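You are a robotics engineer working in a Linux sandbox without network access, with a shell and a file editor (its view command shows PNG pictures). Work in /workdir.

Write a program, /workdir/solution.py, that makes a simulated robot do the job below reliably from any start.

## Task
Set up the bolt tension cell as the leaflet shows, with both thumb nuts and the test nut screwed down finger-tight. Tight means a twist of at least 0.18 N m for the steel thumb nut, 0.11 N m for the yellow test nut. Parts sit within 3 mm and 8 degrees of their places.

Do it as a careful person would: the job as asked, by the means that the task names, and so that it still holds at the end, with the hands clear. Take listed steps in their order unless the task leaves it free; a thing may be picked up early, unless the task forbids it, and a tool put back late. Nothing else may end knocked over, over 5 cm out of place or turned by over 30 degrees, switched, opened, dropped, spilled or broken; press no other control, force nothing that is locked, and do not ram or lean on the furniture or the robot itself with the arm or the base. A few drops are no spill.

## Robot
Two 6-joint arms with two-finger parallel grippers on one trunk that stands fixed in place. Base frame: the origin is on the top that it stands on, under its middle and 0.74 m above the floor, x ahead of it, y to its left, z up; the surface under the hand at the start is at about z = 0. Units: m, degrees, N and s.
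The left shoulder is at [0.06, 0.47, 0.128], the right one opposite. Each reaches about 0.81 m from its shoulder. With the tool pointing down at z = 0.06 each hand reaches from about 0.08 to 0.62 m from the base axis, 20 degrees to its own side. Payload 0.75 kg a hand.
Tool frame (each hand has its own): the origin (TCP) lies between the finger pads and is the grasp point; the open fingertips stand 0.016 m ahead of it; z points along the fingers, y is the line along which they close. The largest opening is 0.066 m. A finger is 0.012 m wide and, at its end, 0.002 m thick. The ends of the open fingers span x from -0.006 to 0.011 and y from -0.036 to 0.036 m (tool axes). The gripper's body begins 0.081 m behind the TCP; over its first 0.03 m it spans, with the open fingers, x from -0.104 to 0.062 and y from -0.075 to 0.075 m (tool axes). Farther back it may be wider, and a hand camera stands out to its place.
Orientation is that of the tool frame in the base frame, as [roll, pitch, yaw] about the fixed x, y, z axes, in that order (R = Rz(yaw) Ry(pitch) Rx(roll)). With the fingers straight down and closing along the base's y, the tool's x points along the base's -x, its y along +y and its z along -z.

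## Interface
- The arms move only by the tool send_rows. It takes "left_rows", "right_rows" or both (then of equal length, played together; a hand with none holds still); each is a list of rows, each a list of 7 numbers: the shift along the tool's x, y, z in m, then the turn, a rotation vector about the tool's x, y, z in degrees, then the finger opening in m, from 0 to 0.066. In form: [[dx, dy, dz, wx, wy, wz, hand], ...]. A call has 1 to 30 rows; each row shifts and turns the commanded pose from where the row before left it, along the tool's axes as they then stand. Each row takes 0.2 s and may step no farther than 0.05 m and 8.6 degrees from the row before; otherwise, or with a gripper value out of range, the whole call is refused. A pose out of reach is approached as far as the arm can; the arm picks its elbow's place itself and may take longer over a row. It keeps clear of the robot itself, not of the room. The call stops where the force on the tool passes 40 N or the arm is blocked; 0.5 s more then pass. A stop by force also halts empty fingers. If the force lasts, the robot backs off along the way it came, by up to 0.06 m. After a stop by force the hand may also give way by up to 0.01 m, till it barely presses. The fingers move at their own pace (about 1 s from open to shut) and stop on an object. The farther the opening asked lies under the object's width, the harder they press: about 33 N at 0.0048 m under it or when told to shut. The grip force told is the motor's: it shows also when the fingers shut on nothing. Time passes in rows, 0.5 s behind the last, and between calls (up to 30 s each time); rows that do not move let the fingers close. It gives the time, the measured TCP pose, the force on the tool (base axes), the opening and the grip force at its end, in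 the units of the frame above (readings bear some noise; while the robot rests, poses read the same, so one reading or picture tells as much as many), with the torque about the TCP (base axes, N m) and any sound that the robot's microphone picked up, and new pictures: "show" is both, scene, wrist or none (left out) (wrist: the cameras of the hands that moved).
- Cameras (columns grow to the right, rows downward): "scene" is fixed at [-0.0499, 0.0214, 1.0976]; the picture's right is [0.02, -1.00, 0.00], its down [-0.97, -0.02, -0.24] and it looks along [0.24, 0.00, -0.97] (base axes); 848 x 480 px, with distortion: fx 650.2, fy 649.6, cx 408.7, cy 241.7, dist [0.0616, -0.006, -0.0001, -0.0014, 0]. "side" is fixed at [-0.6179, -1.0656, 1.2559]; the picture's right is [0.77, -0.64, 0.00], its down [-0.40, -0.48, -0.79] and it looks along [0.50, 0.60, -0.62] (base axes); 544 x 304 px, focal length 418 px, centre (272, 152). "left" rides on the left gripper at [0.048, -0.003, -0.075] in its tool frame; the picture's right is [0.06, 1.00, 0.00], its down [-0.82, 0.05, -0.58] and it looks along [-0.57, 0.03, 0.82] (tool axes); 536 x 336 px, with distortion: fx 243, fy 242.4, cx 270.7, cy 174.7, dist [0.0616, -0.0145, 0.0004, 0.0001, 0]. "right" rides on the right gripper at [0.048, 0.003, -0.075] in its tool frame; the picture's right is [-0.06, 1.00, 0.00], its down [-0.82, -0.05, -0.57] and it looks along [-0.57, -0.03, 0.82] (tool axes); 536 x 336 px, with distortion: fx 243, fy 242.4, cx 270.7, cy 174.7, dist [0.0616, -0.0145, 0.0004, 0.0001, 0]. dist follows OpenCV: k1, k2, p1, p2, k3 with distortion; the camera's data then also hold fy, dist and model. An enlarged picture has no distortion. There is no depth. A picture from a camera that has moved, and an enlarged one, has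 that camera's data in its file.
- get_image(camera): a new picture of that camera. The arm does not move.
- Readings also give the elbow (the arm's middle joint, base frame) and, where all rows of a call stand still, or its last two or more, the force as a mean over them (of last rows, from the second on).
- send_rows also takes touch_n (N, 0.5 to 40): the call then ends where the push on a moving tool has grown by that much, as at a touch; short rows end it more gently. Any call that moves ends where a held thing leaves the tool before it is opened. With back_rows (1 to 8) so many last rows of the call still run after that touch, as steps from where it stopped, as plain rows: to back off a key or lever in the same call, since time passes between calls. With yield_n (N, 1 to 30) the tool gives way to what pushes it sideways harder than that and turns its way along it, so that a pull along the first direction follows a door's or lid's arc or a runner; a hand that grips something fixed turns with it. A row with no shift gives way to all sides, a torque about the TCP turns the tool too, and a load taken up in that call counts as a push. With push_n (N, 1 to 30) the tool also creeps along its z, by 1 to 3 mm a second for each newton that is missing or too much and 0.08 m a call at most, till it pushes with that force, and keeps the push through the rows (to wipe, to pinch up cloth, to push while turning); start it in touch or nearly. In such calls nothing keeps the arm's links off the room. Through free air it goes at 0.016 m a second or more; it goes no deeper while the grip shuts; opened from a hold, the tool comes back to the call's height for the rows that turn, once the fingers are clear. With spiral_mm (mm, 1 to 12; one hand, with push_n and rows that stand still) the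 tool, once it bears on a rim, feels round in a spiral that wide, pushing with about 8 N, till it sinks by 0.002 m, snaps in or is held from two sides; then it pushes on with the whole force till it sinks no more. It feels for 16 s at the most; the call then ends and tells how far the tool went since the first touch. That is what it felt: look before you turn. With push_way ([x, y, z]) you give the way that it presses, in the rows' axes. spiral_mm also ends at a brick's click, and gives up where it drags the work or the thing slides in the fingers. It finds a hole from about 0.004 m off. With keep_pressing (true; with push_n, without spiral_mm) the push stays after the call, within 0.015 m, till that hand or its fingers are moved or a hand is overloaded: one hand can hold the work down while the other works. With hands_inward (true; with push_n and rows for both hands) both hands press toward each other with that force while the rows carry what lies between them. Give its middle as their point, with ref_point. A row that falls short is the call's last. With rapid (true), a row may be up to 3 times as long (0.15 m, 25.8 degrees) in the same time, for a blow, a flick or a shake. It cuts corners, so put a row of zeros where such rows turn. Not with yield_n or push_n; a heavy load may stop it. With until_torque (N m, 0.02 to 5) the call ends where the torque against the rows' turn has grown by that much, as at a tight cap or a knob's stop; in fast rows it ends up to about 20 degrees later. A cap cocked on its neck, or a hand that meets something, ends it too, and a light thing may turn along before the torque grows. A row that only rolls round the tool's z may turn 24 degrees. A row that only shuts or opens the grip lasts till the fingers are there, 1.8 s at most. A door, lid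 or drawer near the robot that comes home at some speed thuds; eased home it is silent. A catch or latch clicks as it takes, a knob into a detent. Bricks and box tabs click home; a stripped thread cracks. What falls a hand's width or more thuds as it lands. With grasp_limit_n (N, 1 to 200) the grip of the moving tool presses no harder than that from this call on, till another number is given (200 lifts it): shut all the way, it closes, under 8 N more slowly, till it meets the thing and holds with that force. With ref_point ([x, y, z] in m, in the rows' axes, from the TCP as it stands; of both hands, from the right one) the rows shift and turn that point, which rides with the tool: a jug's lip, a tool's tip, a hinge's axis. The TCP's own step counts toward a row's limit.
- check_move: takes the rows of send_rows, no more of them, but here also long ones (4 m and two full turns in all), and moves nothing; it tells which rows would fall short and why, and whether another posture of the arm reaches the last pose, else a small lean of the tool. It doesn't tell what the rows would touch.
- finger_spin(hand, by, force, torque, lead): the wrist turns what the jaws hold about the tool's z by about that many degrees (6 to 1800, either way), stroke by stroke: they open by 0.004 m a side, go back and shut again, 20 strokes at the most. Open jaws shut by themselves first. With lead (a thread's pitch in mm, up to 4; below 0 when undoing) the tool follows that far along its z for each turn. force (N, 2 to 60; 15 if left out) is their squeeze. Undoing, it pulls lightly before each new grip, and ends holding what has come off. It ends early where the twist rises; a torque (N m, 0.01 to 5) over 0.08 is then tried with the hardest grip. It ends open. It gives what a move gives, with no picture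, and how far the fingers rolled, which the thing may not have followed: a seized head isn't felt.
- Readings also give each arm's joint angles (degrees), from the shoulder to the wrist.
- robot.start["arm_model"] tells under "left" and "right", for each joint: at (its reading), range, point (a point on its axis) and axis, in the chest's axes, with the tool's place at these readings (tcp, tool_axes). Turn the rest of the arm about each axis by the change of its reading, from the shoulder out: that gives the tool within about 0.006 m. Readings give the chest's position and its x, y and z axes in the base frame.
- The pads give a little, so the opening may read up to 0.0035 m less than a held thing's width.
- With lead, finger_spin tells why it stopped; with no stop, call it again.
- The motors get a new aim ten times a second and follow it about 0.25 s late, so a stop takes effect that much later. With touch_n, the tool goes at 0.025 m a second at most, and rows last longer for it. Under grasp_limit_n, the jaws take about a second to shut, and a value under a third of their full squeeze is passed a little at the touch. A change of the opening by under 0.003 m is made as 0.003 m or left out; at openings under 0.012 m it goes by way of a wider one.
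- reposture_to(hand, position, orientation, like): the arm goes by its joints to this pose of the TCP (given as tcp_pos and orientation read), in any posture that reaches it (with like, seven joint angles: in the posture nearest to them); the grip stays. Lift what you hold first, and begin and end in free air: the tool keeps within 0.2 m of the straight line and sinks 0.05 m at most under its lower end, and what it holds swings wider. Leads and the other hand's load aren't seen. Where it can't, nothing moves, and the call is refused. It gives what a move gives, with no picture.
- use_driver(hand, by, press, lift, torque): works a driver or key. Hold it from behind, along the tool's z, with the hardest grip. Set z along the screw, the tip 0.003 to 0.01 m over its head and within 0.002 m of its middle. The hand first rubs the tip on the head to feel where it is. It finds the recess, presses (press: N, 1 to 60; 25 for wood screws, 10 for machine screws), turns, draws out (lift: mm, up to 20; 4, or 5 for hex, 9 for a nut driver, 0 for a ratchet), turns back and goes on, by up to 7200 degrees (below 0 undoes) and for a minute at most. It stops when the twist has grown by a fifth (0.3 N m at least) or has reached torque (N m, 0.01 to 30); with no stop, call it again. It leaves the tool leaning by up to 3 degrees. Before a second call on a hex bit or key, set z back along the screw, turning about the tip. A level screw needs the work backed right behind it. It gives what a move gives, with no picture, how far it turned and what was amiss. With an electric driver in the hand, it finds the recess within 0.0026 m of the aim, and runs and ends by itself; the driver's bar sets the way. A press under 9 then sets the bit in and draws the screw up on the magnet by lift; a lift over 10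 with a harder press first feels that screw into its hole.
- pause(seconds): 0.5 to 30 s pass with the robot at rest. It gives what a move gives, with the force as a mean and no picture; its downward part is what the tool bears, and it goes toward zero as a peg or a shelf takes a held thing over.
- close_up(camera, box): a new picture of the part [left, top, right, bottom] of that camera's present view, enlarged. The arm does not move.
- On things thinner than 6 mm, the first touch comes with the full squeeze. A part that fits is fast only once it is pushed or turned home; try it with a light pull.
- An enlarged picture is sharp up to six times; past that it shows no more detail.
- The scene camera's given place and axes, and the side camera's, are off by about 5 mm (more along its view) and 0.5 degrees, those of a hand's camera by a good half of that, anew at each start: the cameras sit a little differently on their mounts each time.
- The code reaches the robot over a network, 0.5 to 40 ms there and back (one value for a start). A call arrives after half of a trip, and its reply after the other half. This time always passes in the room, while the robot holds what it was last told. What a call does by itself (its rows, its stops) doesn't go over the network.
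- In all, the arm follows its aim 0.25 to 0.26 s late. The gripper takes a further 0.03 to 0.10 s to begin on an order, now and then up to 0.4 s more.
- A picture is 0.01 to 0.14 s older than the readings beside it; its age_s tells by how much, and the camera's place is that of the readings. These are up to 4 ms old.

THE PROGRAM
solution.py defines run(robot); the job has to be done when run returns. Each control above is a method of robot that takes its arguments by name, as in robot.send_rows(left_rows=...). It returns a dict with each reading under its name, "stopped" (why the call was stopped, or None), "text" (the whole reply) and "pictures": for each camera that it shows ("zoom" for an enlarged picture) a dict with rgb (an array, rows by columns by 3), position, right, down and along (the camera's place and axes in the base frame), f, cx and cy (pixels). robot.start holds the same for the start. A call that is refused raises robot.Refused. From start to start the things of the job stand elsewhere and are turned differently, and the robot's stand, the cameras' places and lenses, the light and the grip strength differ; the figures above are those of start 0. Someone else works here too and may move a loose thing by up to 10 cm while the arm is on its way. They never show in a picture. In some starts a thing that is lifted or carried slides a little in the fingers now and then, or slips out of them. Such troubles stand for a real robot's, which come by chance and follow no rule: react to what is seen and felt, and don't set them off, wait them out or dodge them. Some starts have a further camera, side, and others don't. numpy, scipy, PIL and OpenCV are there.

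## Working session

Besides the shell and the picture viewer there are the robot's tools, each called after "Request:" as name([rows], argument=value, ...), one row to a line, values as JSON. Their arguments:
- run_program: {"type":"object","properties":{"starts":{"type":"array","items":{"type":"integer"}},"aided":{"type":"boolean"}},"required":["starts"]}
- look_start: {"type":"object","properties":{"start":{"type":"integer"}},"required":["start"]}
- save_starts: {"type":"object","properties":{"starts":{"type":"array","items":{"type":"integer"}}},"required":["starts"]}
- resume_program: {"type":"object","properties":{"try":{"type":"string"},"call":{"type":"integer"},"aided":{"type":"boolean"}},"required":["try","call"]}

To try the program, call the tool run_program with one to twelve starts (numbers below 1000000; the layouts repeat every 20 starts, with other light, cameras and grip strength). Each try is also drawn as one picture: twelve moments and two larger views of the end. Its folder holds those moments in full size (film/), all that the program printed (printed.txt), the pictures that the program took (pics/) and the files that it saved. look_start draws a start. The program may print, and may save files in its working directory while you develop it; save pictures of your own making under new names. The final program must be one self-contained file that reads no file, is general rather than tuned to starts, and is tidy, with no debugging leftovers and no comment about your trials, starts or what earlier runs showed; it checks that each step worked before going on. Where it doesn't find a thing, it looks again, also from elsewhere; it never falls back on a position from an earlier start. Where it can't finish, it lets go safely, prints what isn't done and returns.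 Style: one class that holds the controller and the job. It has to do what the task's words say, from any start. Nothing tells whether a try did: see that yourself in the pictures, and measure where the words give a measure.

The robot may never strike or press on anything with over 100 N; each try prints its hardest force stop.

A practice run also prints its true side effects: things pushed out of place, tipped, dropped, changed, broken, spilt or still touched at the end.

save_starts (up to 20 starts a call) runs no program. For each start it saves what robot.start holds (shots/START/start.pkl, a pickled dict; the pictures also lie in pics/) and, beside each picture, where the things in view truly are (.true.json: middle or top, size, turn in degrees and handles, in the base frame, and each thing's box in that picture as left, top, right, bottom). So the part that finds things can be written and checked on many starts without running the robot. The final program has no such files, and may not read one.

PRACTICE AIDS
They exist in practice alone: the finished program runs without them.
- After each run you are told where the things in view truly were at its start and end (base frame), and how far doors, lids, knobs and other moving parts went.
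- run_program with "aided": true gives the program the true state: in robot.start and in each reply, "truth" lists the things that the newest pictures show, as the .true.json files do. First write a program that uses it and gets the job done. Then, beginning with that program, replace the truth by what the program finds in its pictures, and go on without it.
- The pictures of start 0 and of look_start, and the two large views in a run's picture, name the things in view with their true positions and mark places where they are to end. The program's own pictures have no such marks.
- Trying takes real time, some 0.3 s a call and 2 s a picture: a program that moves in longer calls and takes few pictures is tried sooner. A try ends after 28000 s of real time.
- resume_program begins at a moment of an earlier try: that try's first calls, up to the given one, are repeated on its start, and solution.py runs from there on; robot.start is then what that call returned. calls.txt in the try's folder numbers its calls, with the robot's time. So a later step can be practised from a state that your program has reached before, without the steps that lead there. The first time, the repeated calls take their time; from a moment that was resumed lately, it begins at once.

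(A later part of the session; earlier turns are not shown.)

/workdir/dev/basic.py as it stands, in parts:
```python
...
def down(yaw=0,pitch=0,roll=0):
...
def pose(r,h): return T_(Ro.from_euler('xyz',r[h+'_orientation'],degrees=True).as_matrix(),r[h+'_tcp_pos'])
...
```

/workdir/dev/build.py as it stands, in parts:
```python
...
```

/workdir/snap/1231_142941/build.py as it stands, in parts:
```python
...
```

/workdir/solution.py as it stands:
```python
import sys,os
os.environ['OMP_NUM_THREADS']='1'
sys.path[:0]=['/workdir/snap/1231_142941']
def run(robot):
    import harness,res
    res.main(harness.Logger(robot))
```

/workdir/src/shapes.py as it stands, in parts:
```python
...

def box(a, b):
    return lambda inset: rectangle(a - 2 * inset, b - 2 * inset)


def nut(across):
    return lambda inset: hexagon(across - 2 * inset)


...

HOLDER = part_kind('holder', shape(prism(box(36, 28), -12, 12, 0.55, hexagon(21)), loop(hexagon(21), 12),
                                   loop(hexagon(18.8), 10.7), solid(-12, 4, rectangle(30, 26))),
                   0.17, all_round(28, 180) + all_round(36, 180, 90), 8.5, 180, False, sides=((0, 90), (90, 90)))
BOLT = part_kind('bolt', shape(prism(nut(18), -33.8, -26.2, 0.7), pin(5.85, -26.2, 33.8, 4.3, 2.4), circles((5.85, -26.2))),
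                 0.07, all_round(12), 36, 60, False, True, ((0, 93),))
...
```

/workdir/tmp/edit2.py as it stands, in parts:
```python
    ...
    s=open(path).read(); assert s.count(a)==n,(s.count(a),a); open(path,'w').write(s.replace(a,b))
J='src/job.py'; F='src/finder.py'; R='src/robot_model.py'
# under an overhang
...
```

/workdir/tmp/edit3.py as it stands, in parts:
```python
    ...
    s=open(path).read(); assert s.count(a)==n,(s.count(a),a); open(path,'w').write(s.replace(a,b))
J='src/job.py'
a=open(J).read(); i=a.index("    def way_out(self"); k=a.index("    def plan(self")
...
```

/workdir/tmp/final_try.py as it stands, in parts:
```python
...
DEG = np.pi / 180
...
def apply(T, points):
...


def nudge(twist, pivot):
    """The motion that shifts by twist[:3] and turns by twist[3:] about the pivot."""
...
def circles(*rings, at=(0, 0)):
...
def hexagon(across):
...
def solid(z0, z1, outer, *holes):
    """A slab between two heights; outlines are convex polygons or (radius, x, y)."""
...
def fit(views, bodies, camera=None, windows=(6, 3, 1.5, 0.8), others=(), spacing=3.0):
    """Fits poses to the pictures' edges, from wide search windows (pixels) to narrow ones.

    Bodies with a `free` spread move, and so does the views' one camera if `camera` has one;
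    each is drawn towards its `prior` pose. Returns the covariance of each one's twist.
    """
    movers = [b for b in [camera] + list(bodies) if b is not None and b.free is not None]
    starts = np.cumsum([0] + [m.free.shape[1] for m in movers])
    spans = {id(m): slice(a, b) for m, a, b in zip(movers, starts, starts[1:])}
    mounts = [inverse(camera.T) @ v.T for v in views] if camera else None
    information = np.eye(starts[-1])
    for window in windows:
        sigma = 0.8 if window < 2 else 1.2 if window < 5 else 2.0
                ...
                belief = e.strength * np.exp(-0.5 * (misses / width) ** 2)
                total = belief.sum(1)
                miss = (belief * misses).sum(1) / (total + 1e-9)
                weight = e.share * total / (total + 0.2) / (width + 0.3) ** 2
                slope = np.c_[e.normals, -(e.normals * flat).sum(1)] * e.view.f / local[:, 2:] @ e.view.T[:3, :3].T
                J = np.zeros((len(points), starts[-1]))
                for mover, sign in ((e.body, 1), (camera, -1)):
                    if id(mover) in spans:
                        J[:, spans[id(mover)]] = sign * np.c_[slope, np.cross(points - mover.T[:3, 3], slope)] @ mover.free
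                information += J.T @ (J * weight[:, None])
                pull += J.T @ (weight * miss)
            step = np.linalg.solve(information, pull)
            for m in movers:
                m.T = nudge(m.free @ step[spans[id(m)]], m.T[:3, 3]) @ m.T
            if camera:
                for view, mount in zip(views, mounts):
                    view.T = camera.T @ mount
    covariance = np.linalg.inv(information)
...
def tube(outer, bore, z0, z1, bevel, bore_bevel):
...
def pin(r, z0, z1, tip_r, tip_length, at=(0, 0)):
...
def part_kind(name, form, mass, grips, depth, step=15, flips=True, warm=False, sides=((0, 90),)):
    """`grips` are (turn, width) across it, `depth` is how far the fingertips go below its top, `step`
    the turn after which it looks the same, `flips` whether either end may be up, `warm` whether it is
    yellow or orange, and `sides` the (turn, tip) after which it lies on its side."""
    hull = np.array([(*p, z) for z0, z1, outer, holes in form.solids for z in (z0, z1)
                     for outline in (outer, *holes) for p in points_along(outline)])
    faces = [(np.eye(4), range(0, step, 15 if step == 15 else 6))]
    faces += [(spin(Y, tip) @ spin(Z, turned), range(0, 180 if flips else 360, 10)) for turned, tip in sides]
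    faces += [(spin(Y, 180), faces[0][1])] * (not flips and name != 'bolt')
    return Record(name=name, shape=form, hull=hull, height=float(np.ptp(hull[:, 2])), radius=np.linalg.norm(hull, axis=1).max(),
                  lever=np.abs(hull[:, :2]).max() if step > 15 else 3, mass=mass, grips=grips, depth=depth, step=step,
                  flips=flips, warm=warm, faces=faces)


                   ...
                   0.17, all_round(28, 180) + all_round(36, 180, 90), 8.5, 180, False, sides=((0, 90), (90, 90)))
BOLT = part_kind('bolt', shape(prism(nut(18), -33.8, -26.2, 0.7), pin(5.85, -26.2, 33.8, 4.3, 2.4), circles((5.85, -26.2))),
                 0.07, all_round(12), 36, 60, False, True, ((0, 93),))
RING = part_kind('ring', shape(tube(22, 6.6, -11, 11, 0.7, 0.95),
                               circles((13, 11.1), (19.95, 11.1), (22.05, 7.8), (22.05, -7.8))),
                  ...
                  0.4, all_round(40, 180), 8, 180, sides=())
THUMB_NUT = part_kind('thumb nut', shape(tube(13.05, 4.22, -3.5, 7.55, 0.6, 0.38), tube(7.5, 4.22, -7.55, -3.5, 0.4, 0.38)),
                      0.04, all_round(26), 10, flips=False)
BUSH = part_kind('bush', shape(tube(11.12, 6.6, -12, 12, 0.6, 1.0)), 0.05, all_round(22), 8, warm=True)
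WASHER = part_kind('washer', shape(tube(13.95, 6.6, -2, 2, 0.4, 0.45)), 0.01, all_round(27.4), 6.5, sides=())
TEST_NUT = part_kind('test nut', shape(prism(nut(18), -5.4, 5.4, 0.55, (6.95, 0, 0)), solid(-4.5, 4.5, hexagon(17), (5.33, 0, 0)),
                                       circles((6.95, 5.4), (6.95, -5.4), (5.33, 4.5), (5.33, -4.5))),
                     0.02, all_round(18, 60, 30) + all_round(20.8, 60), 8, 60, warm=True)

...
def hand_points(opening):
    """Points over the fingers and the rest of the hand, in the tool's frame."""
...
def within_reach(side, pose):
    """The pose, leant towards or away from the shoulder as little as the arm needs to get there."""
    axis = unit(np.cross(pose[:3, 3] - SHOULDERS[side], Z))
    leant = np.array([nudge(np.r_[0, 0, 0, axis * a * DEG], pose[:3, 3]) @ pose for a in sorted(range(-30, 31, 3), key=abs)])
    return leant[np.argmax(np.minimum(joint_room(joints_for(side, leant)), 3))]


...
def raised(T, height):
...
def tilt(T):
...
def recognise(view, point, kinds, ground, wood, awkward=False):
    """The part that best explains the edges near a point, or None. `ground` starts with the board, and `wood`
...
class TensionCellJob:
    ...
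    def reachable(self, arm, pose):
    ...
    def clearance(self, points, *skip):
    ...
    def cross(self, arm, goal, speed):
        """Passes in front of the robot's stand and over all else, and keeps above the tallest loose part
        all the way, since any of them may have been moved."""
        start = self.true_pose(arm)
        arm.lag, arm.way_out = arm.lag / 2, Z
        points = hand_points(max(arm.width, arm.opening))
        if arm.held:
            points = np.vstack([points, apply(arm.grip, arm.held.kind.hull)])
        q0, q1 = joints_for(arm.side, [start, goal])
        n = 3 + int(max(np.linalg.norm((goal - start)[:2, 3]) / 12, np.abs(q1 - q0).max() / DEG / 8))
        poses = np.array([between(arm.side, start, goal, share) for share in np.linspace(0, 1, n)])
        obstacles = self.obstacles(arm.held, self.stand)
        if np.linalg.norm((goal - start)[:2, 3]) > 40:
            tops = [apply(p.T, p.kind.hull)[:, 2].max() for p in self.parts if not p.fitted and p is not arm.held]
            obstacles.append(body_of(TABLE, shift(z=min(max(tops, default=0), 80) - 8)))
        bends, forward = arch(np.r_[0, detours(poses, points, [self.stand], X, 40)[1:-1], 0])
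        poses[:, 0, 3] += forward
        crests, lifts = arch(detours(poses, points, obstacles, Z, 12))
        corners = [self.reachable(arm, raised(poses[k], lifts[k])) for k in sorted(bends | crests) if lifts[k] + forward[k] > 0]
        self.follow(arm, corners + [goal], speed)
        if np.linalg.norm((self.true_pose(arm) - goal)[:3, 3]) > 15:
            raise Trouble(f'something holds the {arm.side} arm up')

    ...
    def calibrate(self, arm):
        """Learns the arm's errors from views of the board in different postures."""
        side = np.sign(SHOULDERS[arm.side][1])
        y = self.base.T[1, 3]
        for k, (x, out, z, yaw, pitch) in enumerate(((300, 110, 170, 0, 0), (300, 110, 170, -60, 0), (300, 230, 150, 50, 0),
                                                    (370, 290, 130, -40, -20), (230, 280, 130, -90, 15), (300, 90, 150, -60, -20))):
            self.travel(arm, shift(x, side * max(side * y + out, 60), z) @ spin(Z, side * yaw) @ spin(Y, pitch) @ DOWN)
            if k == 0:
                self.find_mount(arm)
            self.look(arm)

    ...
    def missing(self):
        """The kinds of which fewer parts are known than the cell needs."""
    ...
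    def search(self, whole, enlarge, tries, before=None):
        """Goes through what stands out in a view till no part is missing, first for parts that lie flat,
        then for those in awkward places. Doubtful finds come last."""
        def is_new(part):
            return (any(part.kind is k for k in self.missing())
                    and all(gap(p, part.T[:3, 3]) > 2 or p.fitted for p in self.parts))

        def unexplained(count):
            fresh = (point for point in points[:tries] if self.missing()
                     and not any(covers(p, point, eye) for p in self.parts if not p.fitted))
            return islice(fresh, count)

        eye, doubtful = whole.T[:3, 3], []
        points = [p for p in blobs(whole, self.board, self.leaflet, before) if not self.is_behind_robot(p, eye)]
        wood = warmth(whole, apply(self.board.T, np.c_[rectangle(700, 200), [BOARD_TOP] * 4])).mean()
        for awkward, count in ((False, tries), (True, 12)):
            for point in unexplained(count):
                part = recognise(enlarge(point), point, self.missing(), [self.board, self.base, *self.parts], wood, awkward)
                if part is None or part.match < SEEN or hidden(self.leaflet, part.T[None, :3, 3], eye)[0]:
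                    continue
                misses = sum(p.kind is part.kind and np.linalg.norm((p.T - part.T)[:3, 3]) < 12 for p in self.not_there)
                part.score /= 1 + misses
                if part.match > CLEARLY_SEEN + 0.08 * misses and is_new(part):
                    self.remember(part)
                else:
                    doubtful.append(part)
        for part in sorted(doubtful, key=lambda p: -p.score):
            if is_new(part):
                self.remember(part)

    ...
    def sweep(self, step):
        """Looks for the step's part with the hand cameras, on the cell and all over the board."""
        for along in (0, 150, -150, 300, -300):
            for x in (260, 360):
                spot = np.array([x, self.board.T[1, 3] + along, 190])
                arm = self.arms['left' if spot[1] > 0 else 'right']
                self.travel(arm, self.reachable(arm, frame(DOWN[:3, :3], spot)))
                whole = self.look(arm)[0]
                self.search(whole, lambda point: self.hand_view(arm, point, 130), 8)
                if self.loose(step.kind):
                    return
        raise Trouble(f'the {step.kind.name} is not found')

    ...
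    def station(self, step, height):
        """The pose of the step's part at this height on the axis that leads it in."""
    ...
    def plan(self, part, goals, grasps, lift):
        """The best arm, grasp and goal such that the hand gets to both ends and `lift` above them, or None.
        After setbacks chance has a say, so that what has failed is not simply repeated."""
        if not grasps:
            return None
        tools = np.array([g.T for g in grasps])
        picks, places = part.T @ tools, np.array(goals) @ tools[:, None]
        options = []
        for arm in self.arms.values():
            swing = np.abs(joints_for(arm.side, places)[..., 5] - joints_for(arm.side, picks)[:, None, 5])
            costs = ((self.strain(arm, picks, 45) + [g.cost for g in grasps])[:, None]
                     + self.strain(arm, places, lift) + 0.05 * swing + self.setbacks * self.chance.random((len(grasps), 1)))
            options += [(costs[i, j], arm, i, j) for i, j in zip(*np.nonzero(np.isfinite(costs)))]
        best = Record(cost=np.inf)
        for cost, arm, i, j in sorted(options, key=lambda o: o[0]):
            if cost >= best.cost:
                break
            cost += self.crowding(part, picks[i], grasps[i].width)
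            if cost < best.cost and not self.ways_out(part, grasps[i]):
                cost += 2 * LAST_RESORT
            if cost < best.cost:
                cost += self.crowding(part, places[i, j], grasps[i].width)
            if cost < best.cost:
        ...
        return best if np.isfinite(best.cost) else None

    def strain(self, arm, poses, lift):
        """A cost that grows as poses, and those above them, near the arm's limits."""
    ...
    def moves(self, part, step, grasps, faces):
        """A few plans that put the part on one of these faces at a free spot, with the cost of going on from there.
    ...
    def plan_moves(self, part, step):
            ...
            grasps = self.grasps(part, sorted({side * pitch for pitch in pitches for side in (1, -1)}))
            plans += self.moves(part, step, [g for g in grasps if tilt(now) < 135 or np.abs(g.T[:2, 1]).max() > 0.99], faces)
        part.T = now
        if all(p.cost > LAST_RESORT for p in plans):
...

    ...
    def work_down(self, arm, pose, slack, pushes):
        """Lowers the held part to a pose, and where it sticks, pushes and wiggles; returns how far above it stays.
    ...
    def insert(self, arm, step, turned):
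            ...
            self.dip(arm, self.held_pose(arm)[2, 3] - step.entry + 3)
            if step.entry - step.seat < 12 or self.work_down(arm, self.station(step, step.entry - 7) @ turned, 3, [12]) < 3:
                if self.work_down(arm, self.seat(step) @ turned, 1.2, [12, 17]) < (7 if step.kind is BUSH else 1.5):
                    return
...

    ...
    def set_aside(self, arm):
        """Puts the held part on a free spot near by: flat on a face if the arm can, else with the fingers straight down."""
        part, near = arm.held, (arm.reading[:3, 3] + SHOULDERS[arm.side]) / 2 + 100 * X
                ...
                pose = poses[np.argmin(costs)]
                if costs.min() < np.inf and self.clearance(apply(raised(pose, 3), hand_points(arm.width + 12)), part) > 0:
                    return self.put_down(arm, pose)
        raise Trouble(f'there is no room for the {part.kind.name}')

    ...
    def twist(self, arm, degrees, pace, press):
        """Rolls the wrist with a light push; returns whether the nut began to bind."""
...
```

```bash
cd /workdir; cp -r src src_old6; cat > tmp/edit1.py <<'E'
def sub(path, a, b):
    s=open(path).read(); assert s.count(a)==1,(path,a,s.count(a)); open(path,'w').write(s.replace(a,b))
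c,s,r,j='src/core.py','src/shapes.py','src/robot_model.py','src/job.py'
sub(c,"""                        J[:, spans[id(mover)]] = sign * np.c_[slope, np.cross(points - mover.T[:3, 3], slope)] @ mover.free
""","""                        lever = np.cross(points - mover.T[:3, 3], slope)
                        J[:, spans[id(mover)]] = sign * np.c_[slope, lever] @ mover.free
""")
sub(c,"each is drawn towards its `prior` pose. Returns the covariance of each one's twist.","each is drawn towards its `prior` pose and is given the `covariance` of its twist.")
sub(s,"""    return Record(name=name, shape=form, hull=hull, height=float(np.ptp(hull[:, 2])), radius=np.linalg.norm(hull, axis=1).max(),
                  lever=np.abs(hull[:, :2]).max() if step > 15 else 3, mass=mass, grips=grips, depth=depth, step=step,
                  flips=flips, warm=warm, faces=faces)
""","""    return Record(name=name, shape=form, hull=hull, height=float(np.ptp(hull[:, 2])),
                  radius=np.linalg.norm(hull, axis=1).max(), lever=np.abs(hull[:, :2]).max() if step > 15 else 3,
                  mass=mass, grips=grips, depth=depth, step=step, flips=flips, warm=warm, faces=faces)
""")
sub(s,"""pin(5.85, -26.2, 33.8, 4.3, 2.4), circles((5.85, -26.2))),
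""","""pin(5.85, -26.2, 33.8, 4.3, 2.4),
                               circles((5.85, -26.2))),
""")
sub(s,"""0.6, 0.38), tube(7.5, 4.22, -7.55, -3.5, 0.4, 0.38)),
""","""0.6, 0.38),
                                         tube(7.5, 4.22, -7.55, -3.5, 0.4, 0.38)),
""")
sub(s,"""0.55, (6.95, 0, 0)), solid(-4.5, 4.5, hexagon(17), (5.33, 0, 0)),
""","""0.55, (6.95, 0, 0)),
                                       solid(-4.5, 4.5, hexagon(17), (5.33, 0, 0)),
""")
sub(r,"""    leant = np.array([nudge(np.r_[0, 0, 0, axis * a * DEG], pose[:3, 3]) @ pose for a in sorted(range(-30, 31, 3), key=abs)])
""","""    leans = sorted(range(-30, 31, 3), key=abs)
    leant = np.array([nudge(np.r_[0, 0, 0, axis * lean * DEG], pose[:3, 3]) @ pose for lean in leans])
""")
sub(j,"""        corners = [self.reachable(arm, raised(poses[k], lifts[k])) for k in sorted(bends | crests) if lifts[k] + forward[k] > 0]
""","""        corners = [self.reachable(arm, raised(poses[k], lifts[k]))
                   for k in sorted(bends | crests) if lifts[k] + forward[k] > 0]
""")
sub(j,"""        for k, (x, out, z, yaw, pitch) in enumerate(((300, 110, 170, 0, 0), (300, 110, 170, -60, 0), (300, 230, 150, 50, 0),
                                                    (370, 290, 130, -40, -20), (230, 280, 130, -90, 15), (300, 90, 150, -60, -20))):
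""","""        postures = ((300, 110, 170, 0, 0), (300, 110, 170, -60, 0), (300, 230, 150, 50, 0),
                    (370, 290, 130, -40, -20), (230, 280, 130, -90, 15), (300, 90, 150, -60, -20))
        for k, (x, out, z, yaw, pitch) in enumerate(postures):
""")
sub(j,"""                part = recognise(enlarge(point), point, self.missing(), [self.board, self.base, *self.parts], wood, awkward)
""","""                ground = [self.board, self.base, *self.parts]
                part = recognise(enlarge(point), point, self.missing(), ground, wood, awkward)
""")
sub(j,"""                     + self.strain(arm, places, lift) + 0.05 * swing + self.setbacks * self.chance.random((len(grasps), 1)))
""","""                     + self.strain(arm, places, lift) + 0.05 * swing
                     + self.setbacks * self.chance.random((len(grasps), 1)))
""")
sub(j,"""            plans += self.moves(part, step, [g for g in grasps if tilt(now) < 135 or np.abs(g.T[:2, 1]).max() > 0.99], faces)
""","""            grasps = [g for g in grasps if tilt(now) < 135 or np.abs(g.T[:2, 1]).max() > 0.99]
            plans += self.moves(part, step, grasps, faces)
""")
sub(j,"""            if step.entry - step.seat < 12 or self.work_down(arm, self.station(step, step.entry - 7) @ turned, 3, [12]) < 3:
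""","""            started = self.station(step, step.entry - 7) @ turned
            if step.entry - step.seat < 12 or self.work_down(arm, started, 3, [12]) < 3:
""")
sub(j,'''"""Puts the held part on a free spot near by: flat on a face if the arm can, else with the fingers straight down."""''',
'''"""Puts the held part on a free spot near by: flat on a face if the arm can, else with the fingers down."""''')
sub(j,"""                if costs.min() < np.inf and self.clearance(apply(raised(pose, 3), hand_points(arm.width + 12)), part) > 0:
""","""                open_hand = apply(raised(pose, 3), hand_points(arm.width + 12))
                if costs.min() < np.inf and self.clearance(open_hand, part) > 0:
""")
sub(j,"Looks for the step's part with the hand cameras, on the cell and all over the board.","Looks for the step's part with the hand cameras, all over the board.")
E
python3 tmp/edit1.py; ./py dev/build.py tmp/final_try.py
cat > dev/lint.py <<'E'
import ast,sys,builtins,re
src=open(sys.argv[1]).read(); t=ast.parse(src)
names=[n for n in ast.walk(t) if isinstance(n,ast.Name)]
loads={n.id for n in names if isinstance(n.ctx,ast.Load)}
attrs={n.attr for n in ast.walk(t) if isinstance(n,ast.Attribute) and isinstance(n.ctx,ast.Load)}
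top=set()
for n in t.body:
    if isinstance(n,(ast.FunctionDef,ast.ClassDef)): top.add(n.name)
    elif isinstance(n,ast.Assign): top|={m.id for x in n.targets for m in ast.walk(x) if isinstance(m,ast.Name)}
    elif isinstance(n,(ast.Import,ast.ImportFrom)): top|={a.asname or a.name for a in n.names}
print('unused top',top-loads)
for c in t.body:
    if isinstance(c,ast.ClassDef):
        print('unused methods',[f.name for f in c.body if isinstance(f,ast.FunctionDef) and f.name not in attrs])
fs=[f for f in t.body if isinstance(f,ast.FunctionDef)]+[f for c in t.body if isinstance(c,ast.ClassDef) for f in c.body if isinstance(f,ast.FunctionDef)]
for f in fs:
    st={n.id for n in ast.walk(f) if isinstance(n,ast.Name) and isinstance(n.ctx,ast.Store)}|{a.arg for n in ast.walk(f) if isinstance(n,ast.arguments) for a in n.args+n.kwonlyargs+[x for x in (n.vararg,n.kwarg) if x]}|{n.name for n in ast.walk(f) if isinstance(n,(ast.FunctionDef,ast.ExceptHandler)) and n is not f and n.name}
    ld={n.id for n in ast.walk(f) if isinstance(n,ast.Name) and isinstance(n.ctx,ast.Load)}
    if st-ld-{'_','self'}: print(f.name,'unused',st-ld-{'_','self'})
    if ld-st-top-set(dir(builtins)): print(f.name,'UNDEFINED',ld-st-top-set(dir(builtins)))
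    if st&top: print(f.name,'shadows',st&top)
stored={n.attr for n in ast.walk(t) if isinstance(n,ast.Attribute) and isinstance(n.ctx,ast.Store)}|{k.arg for n in ast.walk(t) if isinstance(n,ast.Call) and getattr(n.func,'id','')=='Record' for k in n.keywords}
print('attrs never read',stored-attrs)
E
python3 dev/lint.py tmp/final_try.py; awk 'length>120{print FNR": "length": "$0}' tmp/final_try.py
```

```text
1851 lines, longest 120
unused top {'run'}
unused methods []
unused methods ['__init__']
hand_view shadows {'box'}
scene_view shadows {'box'}
start_nut shadows {'nut'}
nut_grip shadows {'nut'}
tighten shadows {'nut'}
attrs never read {None}
```

```bash
cd /workdir; grep -n "box(\|nut(" src/shapes.py dev/*.py | grep -v "crop_box\|start_nut" | head -20; sed -i 's/def box(a, b)/def oblong(a, b)/; s/prism(box(/prism(oblong(/; s/def nut(across)/def six_sided(across)/; s/prism(nut(/prism(six_sided(/' src/shapes.py; ./py dev/build.py; python3 dev/lint.py solution.py; awk 'length>120{print FNR": "length": "$0}' solution.py; sed -n 473,502p solution.py
```

```text
src/shapes.py:25:def box(a, b):
src/shapes.py:29:def nut(across):
src/shapes.py:87:HOLDER = part_kind('holder', shape(prism(box(36, 28), -12, 12, 0.55, hexagon(21)), loop(hexagon(21), 12),
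src/shapes.py:90:BOLT = part_kind('bolt', shape(prism(nut(18), -33.8, -26.2, 0.7), pin(5.85, -26.2, 33.8, 4.3, 2.4),
src/shapes.py:97:PLATE = part_kind('plate', shape(prism(box(140, 40), -5, 5, 0.45, (12.3, 0, 0), (5.3, STUD, 0), (5.3, -STUD, 0)),
src/shapes.py:106:TEST_NUT = part_kind('test nut', shape(prism(nut(18), -5.4, 5.4, 0.55, (6.95, 0, 0)),
1851 lines, longest 120
unused top {'run'}
unused methods []
unused methods ['__init__']
attrs never read {None}

def all_round(width, step=15, first=0):
    return [(yaw, width) for yaw in range(first, 360, step)]


HOLDER = part_kind('holder', shape(prism(oblong(36, 28), -12, 12, 0.55, hexagon(21)), loop(hexagon(21), 12),
                                   loop(hexagon(18.8), 10.7), solid(-12, 4, rectangle(30, 26))),
                   0.17, all_round(28, 180) + all_round(36, 180, 90), 8.5, 180, False, sides=((0, 90), (90, 90)))
BOLT = part_kind('bolt', shape(prism(six_sided(18), -33.8, -26.2, 0.7), pin(5.85, -26.2, 33.8, 4.3, 2.4),
                               circles((5.85, -26.2))),
                 0.07, all_round(12), 36, 60, False, True, ((0, 93),))
RING = part_kind('ring', shape(tube(22, 6.6, -11, 11, 0.7, 0.95),
                               circles((13, 11.1), (19.95, 11.1), (22.05, 7.8), (22.05, -7.8))),
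                 0.23, all_round(43.4), 14, warm=True)
SLEEVE = part_kind('sleeve', shape(tube(8.98, 4.55, -18.5, 18.5, 0.6, 0.85)), 0.05, all_round(18), 16)
PLATE = part_kind('plate', shape(prism(oblong(140, 40), -5, 5, 0.45, (12.3, 0, 0), (5.3, STUD, 0), (5.3, -STUD, 0)),
                                 circles((12.3, 5), (11.5, 4)),
                                 *[circles((5.3, 5), (4.45, 4), at=(x, 0)) for x in (-STUD, STUD)]),
                  0.4, all_round(40, 180), 8, 180, sides=())
THUMB_NUT = part_kind('thumb nut', shape(tube(13.05, 4.22, -3.5, 7.55, 0.6, 0.38),
                                         tube(7.5, 4.22, -7.55, -3.5, 0.4, 0.38)),
                      0.04, all_round(26), 10, flips=False)
BUSH = part_kind('bush', shape(tube(11.12, 6.6, -12, 12, 0.6, 1.0)), 0.05, all_round(22), 8, warm=True)
WASHER = part_kind('washer', shape(tube(13.95, 6.6, -2, 2, 0.4, 0.45)), 0.01, all_round(27.4), 6.5, sides=())
TEST_NUT = part_kind('test nut', shape(prism(six_sided(18), -5.4, 5.4, 0.55, (6.95, 0, 0)),
                                       solid(-4.5, 4.5, hexagon(17), (5.33, 0, 0)),
                                       circles((6.95, 5.4), (6.95, -5.4), (5.33, 4.5), (5.33, -4.5))),
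                     0.02, all_round(18, 60, 30) + all_round(20.8, 60), 8, 60, warm=True)
```

```bash
cd /workdir; cp solution.py final_027.py
```

```text
(no output)
```

Request:
run_program(starts=[160,161,162,163,164,165,166,167,168,169])

```text
start 160: the program ran to its end; ended at 1194 s after 808 calls; force stops 0; side effects: none; picture: runs/027_start160/film.png
truly, at the start (base frame, m): bolt head holder middle [0.168, 0.168, 0.019], turned 2.0 degrees; yellow test bolt middle [0.402, 0.067, 0.046], turned 132.0 degrees; load cell ring middle [0.403, 0.197, 0.023], turned -78.0 degrees; cell spacer sleeve middle [0.307, 0.167, 0.031], turned -9.0 degrees; cell spacer sleeve middle [0.276, -0.348, 0.031], turned 38.0 degrees; bearing plate middle [0.365, -0.235, 0.025], turned -90.0 degrees; brass bolt bush middle [0.402, 0.353, 0.024], turned 101.0 degrees; hardened washer middle [0.27, -0.185, 0.023], turned -90.0 degrees; steel thumb nut middle [0.244, 0.314, 0.02], turned -86.0 degrees; steel thumb nut middle [0.204, -0.161, 0.02], turned -172.0 degrees; yellow test nut middle [0.402, -0.419, 0.017], turned -136.0 degrees; tension cell base middle [0.31, -0.035, 0.05], turned -90.0 degrees; tension cell work board middle [0.31, -0.035, 0.013], turned -90.0 degrees; tension cell leaflet middle [0.545, -0.035, 0.133], turned -90.0 degrees
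truly, at the end (base frame, m): bolt head holder middle [0.31, -0.035, 0.036], turned -92.0 degrees; yellow test bolt middle [0.31, -0.035, 0.074], turned 83.0 degrees; load cell ring middle [0.31, -0.035, 0.059], turned -107.0 degrees; cell spacer sleeve middle [0.31, 0.021, 0.053], turned -24.0 degrees; cell spacer sleeve middle [0.31, -0.09, 0.053], turned 66.0 degrees; bearing plate middle [0.31, -0.035, 0.076], turned -90.0 degrees; brass bolt bush middle [0.31, -0.035, 0.082], turned 50.0 degrees; hardened washer middle [0.31, -0.034, 0.096], turned -91.0 degrees; steel thumb nut middle [0.31, 0.02, 0.089], turned -86.0 degrees; steel thumb nut middle [0.31, -0.09, 0.089], turned -126.0 degrees; yellow test nut middle [0.31, -0.035, 0.103], turned 53.0 degrees; orange cloth middle [0.279, -0.532, 0.022], its own corners [[0.346, -0.505, 0.017], [0.326, -0.617, 0.022], [0.333, -0.561, 0.052], [0.242, -0.446, 0.001]], 22% lying open
holder: the left arm stopped: stopped in row 6 (left hand): the held thing left the tool; the commanded pose is now the measured one
thumb nut: the right arm stopped: stopped in row 5 (right hand): the held thing left the tool; the commanded pose is now the measured one
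The cell is built and its three nuts are tight.

start 161: the program ran to its end; ended at 1048 s after 650 calls; force stops 0; side effects: none; picture: runs/027_start161/film.png
truly, at the start (base frame, m): bolt head holder middle [0.211, 0.219, 0.024], turned 20.0 degrees; yellow test bolt middle [0.414, 0.097, 0.046], turned -3.0 degrees; load cell ring middle [0.398, 0.199, 0.023], turned 41.0 degrees; cell spacer sleeve middle [0.279, 0.126, 0.031], turned 130.0 degrees; cell spacer sleeve middle [0.201, -0.148, 0.031], turned -48.0 degrees; bearing plate middle [0.365, -0.235, 0.025], turned -90.0 degrees; brass bolt bush middle [0.314, 0.341, 0.024], turned 57.0 degrees; hardened washer middle [0.27, -0.185, 0.023], turned -90.0 degrees; steel thumb nut middle [0.201, 0.281, 0.02], turned 65.0 degrees; steel thumb nut middle [0.233, -0.404, 0.02], turned 6.0 degrees; yellow test nut middle [0.416, -0.308, 0.017], turned -131.0 degrees; tension cell base middle [0.31, -0.035, 0.05], turned -90.0 degrees; tension cell work board middle [0.31, -0.035, 0.013], turned -90.0 degrees; tension cell leaflet middle [0.545, -0.035, 0.133], turned -90.0 degrees
truly, at the end (base frame, m): bolt head holder middle [0.309, -0.035, 0.036], turned -91.0 degrees; yellow test bolt middle [0.31, -0.035, 0.075], turned -36.0 degrees; load cell ring middle [0.309, -0.036, 0.059], turned 22.0 degrees; cell spacer sleeve middle [0.309, 0.02, 0.053], turned 125.0 degrees; cell spacer sleeve middle [0.309, -0.09, 0.053], turned -64.0 degrees; bearing plate middle [0.309, -0.036, 0.076], turned -90.0 degrees; brass bolt bush middle [0.31, -0.036, 0.082], turned 22.0 degrees; hardened washer middle [0.31, -0.035, 0.096], turned -79.0 degrees; steel thumb nut middle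 [0.31, 0.02, 0.089], turned 87.0 degrees; steel thumb nut middle [0.309, -0.09, 0.089], turned 63.0 degrees; yellow test nut middle [0.31, -0.035, 0.104], turned -12.0 degrees; orange cloth middle [0.279, -0.532, 0.022], its own corners [[0.346, -0.505, 0.017], [0.326, -0.617, 0.022], [0.333, -0.561, 0.052], [0.242, -0.446, 0.001]], 22% lying open
The cell is built and its three nuts are tight.

start 162: the program ran to its end; ended at 1119 s after 706 calls; force stops 0; side effects: none; picture: runs/027_start162/film.png
truly, at the start (base frame, m): bolt head holder middle [0.273, 0.329, 0.024], turned 153.0 degrees; yellow test bolt middle [0.416, 0.117, 0.046], turned 95.0 degrees; load cell ring middle [0.419, 0.369, 0.023], turned -147.0 degrees; cell spacer sleeve middle [0.316, 0.209, 0.031], turned -13.0 degrees; cell spacer sleeve middle [0.233, -0.241, 0.031], turned -20.0 degrees; bearing plate middle [0.365, -0.135, 0.025], turned -90.0 degrees; brass bolt bush middle [0.328, 0.379, 0.024], turned -153.0 degrees; hardened washer middle [0.27, -0.085, 0.023], turned -90.0 degrees; steel thumb nut middle [0.207, 0.364, 0.02], turned 54.0 degrees; steel thumb nut middle [0.203, -0.124, 0.02], turned -14.0 degrees; yellow test nut middle [0.417, -0.211, 0.017], turned 88.0 degrees; orange cloth middle [0.279, -0.432, 0.022], its own corners [[0.346, -0.405, 0.017], [0.326, -0.517, 0.022], [0.333, -0.461, 0.052], [0.242, -0.346, 0.001]], 22% lying open; tension cell leaflet middle [0.545, 0.065, 0.133], turned -90.0 degrees; tension cell base middle [0.31, 0.065, 0.05], turned -90.0 degrees; tension cell work board middle [0.31, 0.065, 0.013], turned -90.0 degrees
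truly, at the end (base frame, m): bolt head holder middle [0.311, 0.064, 0.036], turned 88.0 degrees; yellow test bolt middle [0.311, 0.064, 0.075], turned 83.0 degrees; load cell ring middle [0.311, 0.063, 0.059], turned 165.0 degrees; cell spacer sleeve middle [0.311, 0.119, 0.053], turned -15.0 degrees; cell spacer sleeve middle [0.31, 0.009, 0.053], turned -8.0 degrees; bearing plate middle [0.311, 0.065, 0.076], turned -90.0 degrees; brass bolt bush middle [0.311, 0.064, 0.082], turned 163.0 degrees; hardened washer middle [0.311, 0.064, 0.096], turned -89.0 degrees; steel thumb nut middle [0.311, 0.119, 0.089], turned 61.0 degrees; steel thumb nut middle [0.31, 0.009, 0.089], turned 6.0 degrees; yellow test nut middle [0.311, 0.064, 0.104], turned -64.0 degrees; orange cloth middle [0.279, -0.432, 0.022], its own corners [[0.346, -0.405, 0.017], [0.326, -0.517, 0.022], [0.333, -0.461, 0.052], [0.242, -0.346, 0.001]], 22% lying open
The cell is built and its three nuts are tight.

start 163: the program ran to its end; ended at 1080 s after 674 calls; force stops 0; side effects: none; picture: runs/027_start163/film.png
truly, at the start (base frame, m): bolt head holder middle [0.193, -0.027, 0.024], turned 88.0 degrees; yellow test bolt middle [0.42, 0.163, 0.046], turned -161.0 degrees; load cell ring middle [0.365, 0.286, 0.023], turned 18.0 degrees; cell spacer sleeve middle [0.232, 0.029, 0.031], turned -40.0 degrees; cell spacer sleeve middle [0.224, -0.384, 0.031], turned -50.0 degrees; bearing plate middle [0.365, -0.235, 0.025], turned -90.0 degrees; brass bolt bush middle [0.342, 0.349, 0.024], turned 26.0 degrees; hardened washer middle [0.27, -0.185, 0.023], turned -90.0 degrees; steel thumb nut middle [0.295, 0.362, 0.02], turned 126.0 degrees; steel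 thumb nut middle [0.259, -0.327, 0.02], turned -42.0 degrees; yellow test nut middle [0.415, -0.266, 0.017], turned -95.0 degrees; tension cell base middle [0.31, -0.035, 0.05], turned -90.0 degrees; tension cell work board middle [0.31, -0.035, 0.013], turned -90.0 degrees; tension cell leaflet middle [0.545, -0.035, 0.133], turned -90.0 degrees
truly, at the end (base frame, m): bolt head holder middle [0.31, -0.035, 0.036], turned 88.0 degrees; yellow test bolt middle [0.31, -0.035, 0.075], turned 143.0 degrees; load cell ring middle [0.31, -0.035, 0.059], turned -18.0 degrees; cell spacer sleeve middle [0.311, 0.021, 0.053], turned -25.0 degrees; cell spacer sleeve middle [0.31, -0.09, 0.053], turned -19.0 degrees; bearing plate middle [0.31, -0.035, 0.076], turned -90.0 degrees; brass bolt bush middle [0.31, -0.035, 0.082], turned -15.0 degrees; hardened washer middle [0.31, -0.035, 0.096], turned -92.0 degrees; steel thumb nut middle [0.31, 0.02, 0.089], turned 102.0 degrees; steel thumb nut middle [0.31, -0.09, 0.089], turned 4.0 degrees; yellow test nut middle [0.309, -0.034, 0.103], turned -6.0 degrees; orange cloth middle [0.279, -0.532, 0.022], its own corners [[0.346, -0.505, 0.017], [0.326, -0.617, 0.022], [0.333, -0.561, 0.052], [0.242, -0.446, 0.001]], 22% lying open
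The cell is built and its three nuts are tight.

start 164: the program ran to its end; ended at 1093 s after 664 calls; force stops 0; side effects: none; picture: runs/027_start164/film.png
truly, at the start (base frame, m): bolt head holder middle [0.183, 0.247, 0.024], turned 65.0 degrees; yellow test bolt middle [0.403, -0.108, 0.046], turned -41.0 degrees; load cell ring middle [0.457, 0.219, 0.018], turned -178.0 degrees; cell spacer sleeve middle [0.209, 0.045, 0.031], turned 19.0 degrees; cell spacer sleeve middle [0.194, -0.194, 0.031], turned -157.0 degrees; bearing plate middle [0.365, -0.235, 0.025], turned -90.0 degrees; brass bolt bush middle [0.318, 0.34, 0.024], turned -30.0 degrees; hardened washer middle [0.27, -0.185, 0.023], turned -90.0 degrees; steel thumb nut middle [0.217, 0.301, 0.02], turned 86.0 degrees; steel thumb nut middle [0.187, -0.29, 0.02], turned -115.0 degrees; yellow test nut middle [0.402, -0.367, 0.017], turned -124.0 degrees; tension cell base middle [0.31, -0.035, 0.05], turned -90.0 degrees; tension cell work board middle [0.31, -0.035, 0.013], turned -90.0 degrees; tension cell leaflet middle [0.545, -0.035, 0.133], turned -90.0 degrees
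truly, at the end (base frame, m): bolt head holder middle [0.31, -0.035, 0.036], turned 89.0 degrees; yellow test bolt middle [0.31, -0.034, 0.075], turned -36.0 degrees; load cell ring middle [0.311, -0.035, 0.059], turned -136.0 degrees; cell spacer sleeve middle [0.31, 0.02, 0.053], turned 33.0 degrees; cell spacer sleeve middle [0.311, -0.09, 0.053], turned -157.0 degrees; bearing plate middle [0.31, -0.035, 0.076], turned -90.0 degrees; brass bolt bush middle [0.31, -0.035, 0.082], turned -61.0 degrees; hardened washer middle [0.311, -0.034, 0.096], turned -79.0 degrees; steel thumb nut middle [0.311, 0.02, 0.089], turned 91.0 degrees; steel thumb nut middle [0.31, -0.09, 0.089], turned -91.0 degrees; yellow test nut middle [0.31, -0.034, 0.104], turned 56.0 degrees; orange cloth middle [0.279, -0.532, 0.022], its own corners [[0.346, -0.505, 0.017], [0.326, -0.617, 0.022], [0.333, -0.561, 0.052], [0.242, -0.446, 0.001]], 22% lying open
The cell is built and its three nuts are tight.

start 165: the program ran to its end; ended at 1139 s after 706 calls; force stops 0; side effects: none; picture: runs/027_start165/film.png
truly, at the start (base frame, m): bolt head holder middle [0.222, 0.157, 0.024], turned -51.0 degrees; yellow test bolt middle [0.393, -0.065, 0.046], turned -38.0 degrees; load cell ring middle [0.36, 0.195, 0.023], turned -90.0 degrees; cell spacer sleeve middle [0.231, 0.014, 0.031], turned -15.0 degrees; cell spacer sleeve middle [0.294, -0.374, 0.031], turned -80.0 degrees; bearing plate middle [0.365, -0.235, 0.025], turned -90.0 degrees; brass bolt bush middle [0.386, 0.325, 0.024], turned -122.0 degrees; hardened washer middle [0.27, -0.185, 0.023], turned -90.0 degrees; steel thumb nut middle [0.261, 0.318, 0.02], turned -180.0 degrees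; steel thumb nut middle [0.307, -0.416, 0.02], turned -85.0 degrees; yellow test nut middle [0.427, -0.305, 0.017], turned 68.0 degrees; tension cell base middle [0.31, -0.035, 0.05], turned -90.0 degrees; tension cell work board middle [0.31, -0.035, 0.013], turned -90.0 degrees; tension cell leaflet middle [0.545, -0.035, 0.133], turned -90.0 degrees
truly, at the end (base frame, m): bolt head holder middle [0.311, -0.034, 0.036], turned -91.0 degrees; yellow test bolt middle [0.311, -0.034, 0.075], turned -37.0 degrees; load cell ring middle [0.311, -0.034, 0.059], turned -93.0 degrees; cell spacer sleeve middle [0.311, 0.021, 0.053], turned -3.0 degrees; bearing plate middle [0.31, -0.035, 0.076], turned -90.0 degrees; brass bolt bush middle [0.31, -0.035, 0.082], turned -156.0 degrees; hardened washer middle [0.311, -0.035, 0.096], turned -96.0 degrees; steel thumb nut middle [0.311, 0.021, 0.089], turned 170.0 degrees; steel thumb nut middle [0.311, -0.089, 0.089], turned -17.0 degrees; yellow test nut middle [0.311, -0.034, 0.104], turned -69.0 degrees; orange cloth middle [0.279, -0.532, 0.022], its own corners [[0.346, -0.505, 0.017], [0.326, -0.617, 0.022], [0.333, -0.561, 0.052], [0.242, -0.446, 0.001]], 22% lying open
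ring: the ring is not where it was expected
The cell is built and its three nuts are tight.

start 166: the program ran to its end; ended at 1012 s after 603 calls; force stops 0; side effects: none; picture: runs/027_start166/film.png
truly, at the start (base frame, m): bolt head holder middle [0.261, 0.15, 0.024], turned 29.0 degrees; yellow test bolt middle [0.419, 0.174, 0.046], turned -24.0 degrees; load cell ring middle [0.456, 0.294, 0.018], turned -152.0 degrees; cell spacer sleeve middle [0.184, -0.002, 0.031], turned -116.0 degrees; cell spacer sleeve middle [0.188, -0.217, 0.031], turned -177.0 degrees; bearing plate middle [0.365, -0.235, 0.025], turned -90.0 degrees; brass bolt bush middle [0.337, 0.303, 0.024], turned 30.0 degrees; hardened washer middle [0.27, -0.185, 0.023], turned -90.0 degrees; steel thumb nut middle [0.255, 0.337, 0.02], turned 138.0 degrees; steel thumb nut middle [0.271, -0.142, 0.02], turned 167.0 degrees; yellow test nut middle [0.438, -0.391, 0.017], turned 33.0 degrees; tension cell base middle [0.31, -0.035, 0.05], turned -90.0 degrees; tension cell work board middle [0.31, -0.035, 0.013], turned -90.0 degrees; tension cell leaflet middle [0.545, -0.035, 0.133], turned -90.0 degrees
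truly, at the end (base frame, m): bolt head holder middle [0.311, -0.035, 0.036], turned 89.0 degrees; yellow test bolt middle [0.311, -0.035, 0.074], turned -37.0 degrees; load cell ring middle [0.311, -0.035, 0.059], turned 141.0 degrees; cell spacer sleeve middle [0.31, 0.02, 0.053], turned -102.0 degrees; cell spacer sleeve middle [0.311, -0.09, 0.053], turned -177.0 degrees; bearing plate middle [0.311, -0.035, 0.076], turned -90.0 degrees; brass bolt bush middle [0.311, -0.035, 0.082], turned -13.0 degrees; hardened washer middle [0.311, -0.035, 0.096], turned -89.0 degrees; steel thumb nut middle [0.311, 0.02, 0.089], turned 130.0 degrees; steel thumb nut middle [0.31, -0.09, 0.089], turned 170.0 degrees; yellow test nut middle [0.311, -0.035, 0.103], turned -126.0 degrees; orange cloth middle [0.279, -0.532, 0.022], its own corners [[0.346, -0.505, 0.017], [0.326, -0.617, 0.022], [0.333, -0.561, 0.052], [0.242, -0.446, 0.001]], 22% lying open
The cell is built and its three nuts are tight.

start 167: the program ran to its end; ended at 1153 s after 725 calls; force stops 0; side effects: none; picture: runs/027_start167/film.png
truly, at the start (base frame, m): bolt head holder middle [0.223, 0.071, 0.024], turned -50.0 degrees; yellow test bolt middle [0.363, 0.163, 0.046], turned 63.0 degrees; load cell ring middle [0.307, 0.362, 0.023], turned 83.0 degrees; cell spacer sleeve middle [0.2, 0.249, 0.031], turned -31.0 degrees; cell spacer sleeve middle [0.228, -0.402, 0.031], turned -98.0 degrees; bearing plate middle [0.365, -0.235, 0.025], turned -90.0 degrees; brass bolt bush middle [0.432, 0.213, 0.024], turned -99.0 degrees; hardened washer middle [0.27, -0.185, 0.023], turned -90.0 degrees; steel thumb nut middle [0.2, 0.303, 0.02], turned -115.0 degrees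; steel thumb nut middle [0.29, -0.245, 0.02], turned -123.0 degrees; yellow test nut middle [0.439, -0.318, 0.017], turned 164.0 degrees; tension cell base middle [0.31, -0.035, 0.05], turned -90.0 degrees; tension cell work board middle [0.31, -0.035, 0.013], turned -90.0 degrees; tension cell leaflet middle [0.545, -0.035, 0.133], turned -90.0 degrees
truly, at the end (base frame, m): bolt head holder middle [0.31, -0.036, 0.036], turned -91.0 degrees; yellow test bolt middle [0.31, -0.036, 0.074], turned 24.0 degrees; load cell ring middle [0.31, -0.036, 0.059], turned 37.0 degrees; cell spacer sleeve middle [0.311, 0.02, 0.053], turned -33.0 degrees; cell spacer sleeve middle [0.31, -0.091, 0.053], turned -53.0 degrees; bearing plate middle [0.31, -0.036, 0.076], turned -90.0 degrees; brass bolt bush middle [0.311, -0.036, 0.082], turned -114.0 degrees; hardened washer middle [0.31, -0.036, 0.096], turned -90.0 degrees; steel thumb nut middle [0.311, 0.019, 0.089], turned -101.0 degrees; steel thumb nut middle [0.31, -0.091, 0.089], turned -86.0 degrees; yellow test nut middle [0.31, -0.036, 0.103], turned -6.0 degrees; orange cloth middle [0.279, -0.532, 0.022], its own corners [[0.346, -0.505, 0.017], [0.326, -0.617, 0.022], [0.333, -0.561, 0.052], [0.242, -0.446, 0.001]], 22% lying open
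The cell is built and its three nuts are tight.

start 168: the program ran to its end; ended at 1240 s after 891 calls; force stops 0; side effects: none; picture: runs/027_start168/film.png
truly, at the start (base frame, m): bolt head holder middle [0.251, 0.094, 0.024], turned -95.0 degrees; yellow test bolt middle [0.42, 0.034, 0.046], turned -101.0 degrees; load cell ring middle [0.348, 0.364, 0.023], turned -107.0 degrees; cell spacer sleeve middle [0.157, 0.095, 0.009], turned -90.0 degrees; cell spacer sleeve middle [0.219, -0.323, 0.031], turned -50.0 degrees; bearing plate middle [0.365, -0.235, 0.025], turned -90.0 degrees; brass bolt bush middle [0.4, 0.208, 0.024], turned 108.0 degrees; steel thumb nut middle [0.254, 0.288, 0.02], turned -167.0 degrees; steel thumb nut middle [0.212, -0.223, 0.02], turned 23.0 degrees; yellow test nut middle [0.36, -0.419, 0.017], turned 143.0 degrees; tension cell base middle [0.31, -0.035, 0.05], turned -90.0 degrees; tension cell work board middle [0.31, -0.035, 0.013], turned -90.0 degrees; tension cell leaflet middle [0.548, -0.056, 0.133], turned -91.0 degrees
truly, at the end (base frame, m): bolt head holder middle [0.31, -0.035, 0.036], turned -92.0 degrees; yellow test bolt middle [0.311, -0.034, 0.075], turned -97.0 degrees; load cell ring middle [0.311, -0.035, 0.06], turned -154.0 degrees; cell spacer sleeve middle [0.31, 0.021, 0.053], turned 162.0 degrees; bearing plate middle [0.31, -0.035, 0.076], turned -90.0 degrees; brass bolt bush middle [0.31, -0.035, 0.083], turned 74.0 degrees; hardened washer middle [0.311, -0.035, 0.097], turned -75.0 degrees; steel thumb nut middle [0.311, 0.02, 0.089], turned -160.0 degrees; steel thumb nut middle [0.31, -0.09, 0.089], turned 41.0 degrees; yellow test nut middle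 [0.311, -0.034, 0.104], turned -10.0 degrees; orange cloth middle [0.279, -0.532, 0.022], its own corners [[0.346, -0.505, 0.017], [0.326, -0.617, 0.022], [0.333, -0.561, 0.052], [0.242, -0.446, 0.001]], 22% lying open
sleeve: the left hand did not get a proper grip
sleeve: the left hand did not get a proper grip
The cell is built and its three nuts are tight.

start 169: the program ran to its end; ended at 1197 s after 749 calls; force stops 0; side effects: none; picture: runs/027_start169/film.png
truly, at the start (base frame, m): bolt head holder middle [0.207, 0.076, 0.024], turned 91.0 degrees; yellow test bolt middle [0.386, 0.156, 0.046], turned 100.0 degrees; load cell ring middle [0.403, 0.293, 0.023], turned 8.0 degrees; cell spacer sleeve middle [0.219, 0.13, 0.031], turned 22.0 degrees; cell spacer sleeve middle [0.326, -0.245, 0.031], turned -164.0 degrees; bearing plate middle [0.365, -0.135, 0.025], turned -90.0 degrees; brass bolt bush middle [0.42, 0.392, 0.024], turned 61.0 degrees; hardened washer middle [0.27, -0.085, 0.023], turned -90.0 degrees; steel thumb nut middle [0.298, 0.437, 0.02], turned -156.0 degrees; steel thumb nut middle [0.167, -0.1, 0.013], turned -90.0 degrees; yellow test nut middle [0.392, -0.349, 0.005], turned 158.0 degrees; tension cell base middle [0.31, 0.065, 0.05], turned -90.0 degrees; tension cell work board middle [0.31, 0.065, 0.013], turned -90.0 degrees; tension cell leaflet middle [0.545, 0.065, 0.133], turned -90.0 degrees; orange cloth middle [0.279, -0.432, 0.022], its own corners [[0.346, -0.405, 0.017], [0.326, -0.517, 0.022], [0.333, -0.461, 0.052], [0.242, -0.346, 0.001]], 22% lying open
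truly, at the end (base frame, m): bolt head holder middle [0.31, 0.065, 0.036], turned 89.0 degrees; yellow test bolt middle [0.31, 0.065, 0.075], turned 84.0 degrees; load cell ring middle [0.31, 0.065, 0.06], turned -14.0 degrees; cell spacer sleeve middle [0.311, 0.12, 0.053], turned 32.0 degrees; cell spacer sleeve middle [0.31, 0.01, 0.053], turned -138.0 degrees; bearing plate middle [0.31, 0.064, 0.076], turned -90.0 degrees; brass bolt bush middle [0.31, 0.064, 0.083], turned 21.0 degrees; hardened washer middle [0.311, 0.064, 0.097], turned -70.0 degrees; steel thumb nut middle [0.31, 0.12, 0.089], turned -129.0 degrees; steel thumb nut middle [0.31, 0.01, 0.089], turned -29.0 degrees; yellow test nut middle [0.311, 0.065, 0.104], turned -5.0 degrees; orange cloth middle [0.279, -0.432, 0.022], its own corners [[0.346, -0.405, 0.017], [0.326, -0.517, 0.022], [0.333, -0.461, 0.052], [0.242, -0.346, 0.001]], 22% lying open
thumb nut: the thumb nut is not where it was expected
thumb nut: the right arm stopped: stopped in row 6 (right hand): the held thing left the tool; the commanded pose is now the measured one
The cell is built and its three nuts are tight.
```

```bash
cd /workdir; cmp solution.py final_027.py; ls runs/027_start165 runs/027_start165/film; cat runs/027_start165/printed.txt; ls runs/027_start165/pics | tail -8
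```

```text
runs/027_start165:
calls.txt
film
film.png
pics
printed.txt
solution.py

runs/027_start165/film:
00_0s.png
01_32s.png
02_72s.png
03_132s.png
04_185s.png
05_262s.png
06_369s.png
07_517s.png
08_681s.png
09_839s.png
10_989s.png
11_1139s.png
ring: the ring is not where it was expected
The cell is built and its three nuts are tight.
745_zoom.json
745_zoom.png
746_zoom.json
746_zoom.png
760_zoom.json
760_zoom.png
761_zoom.json
761_zoom.png
```

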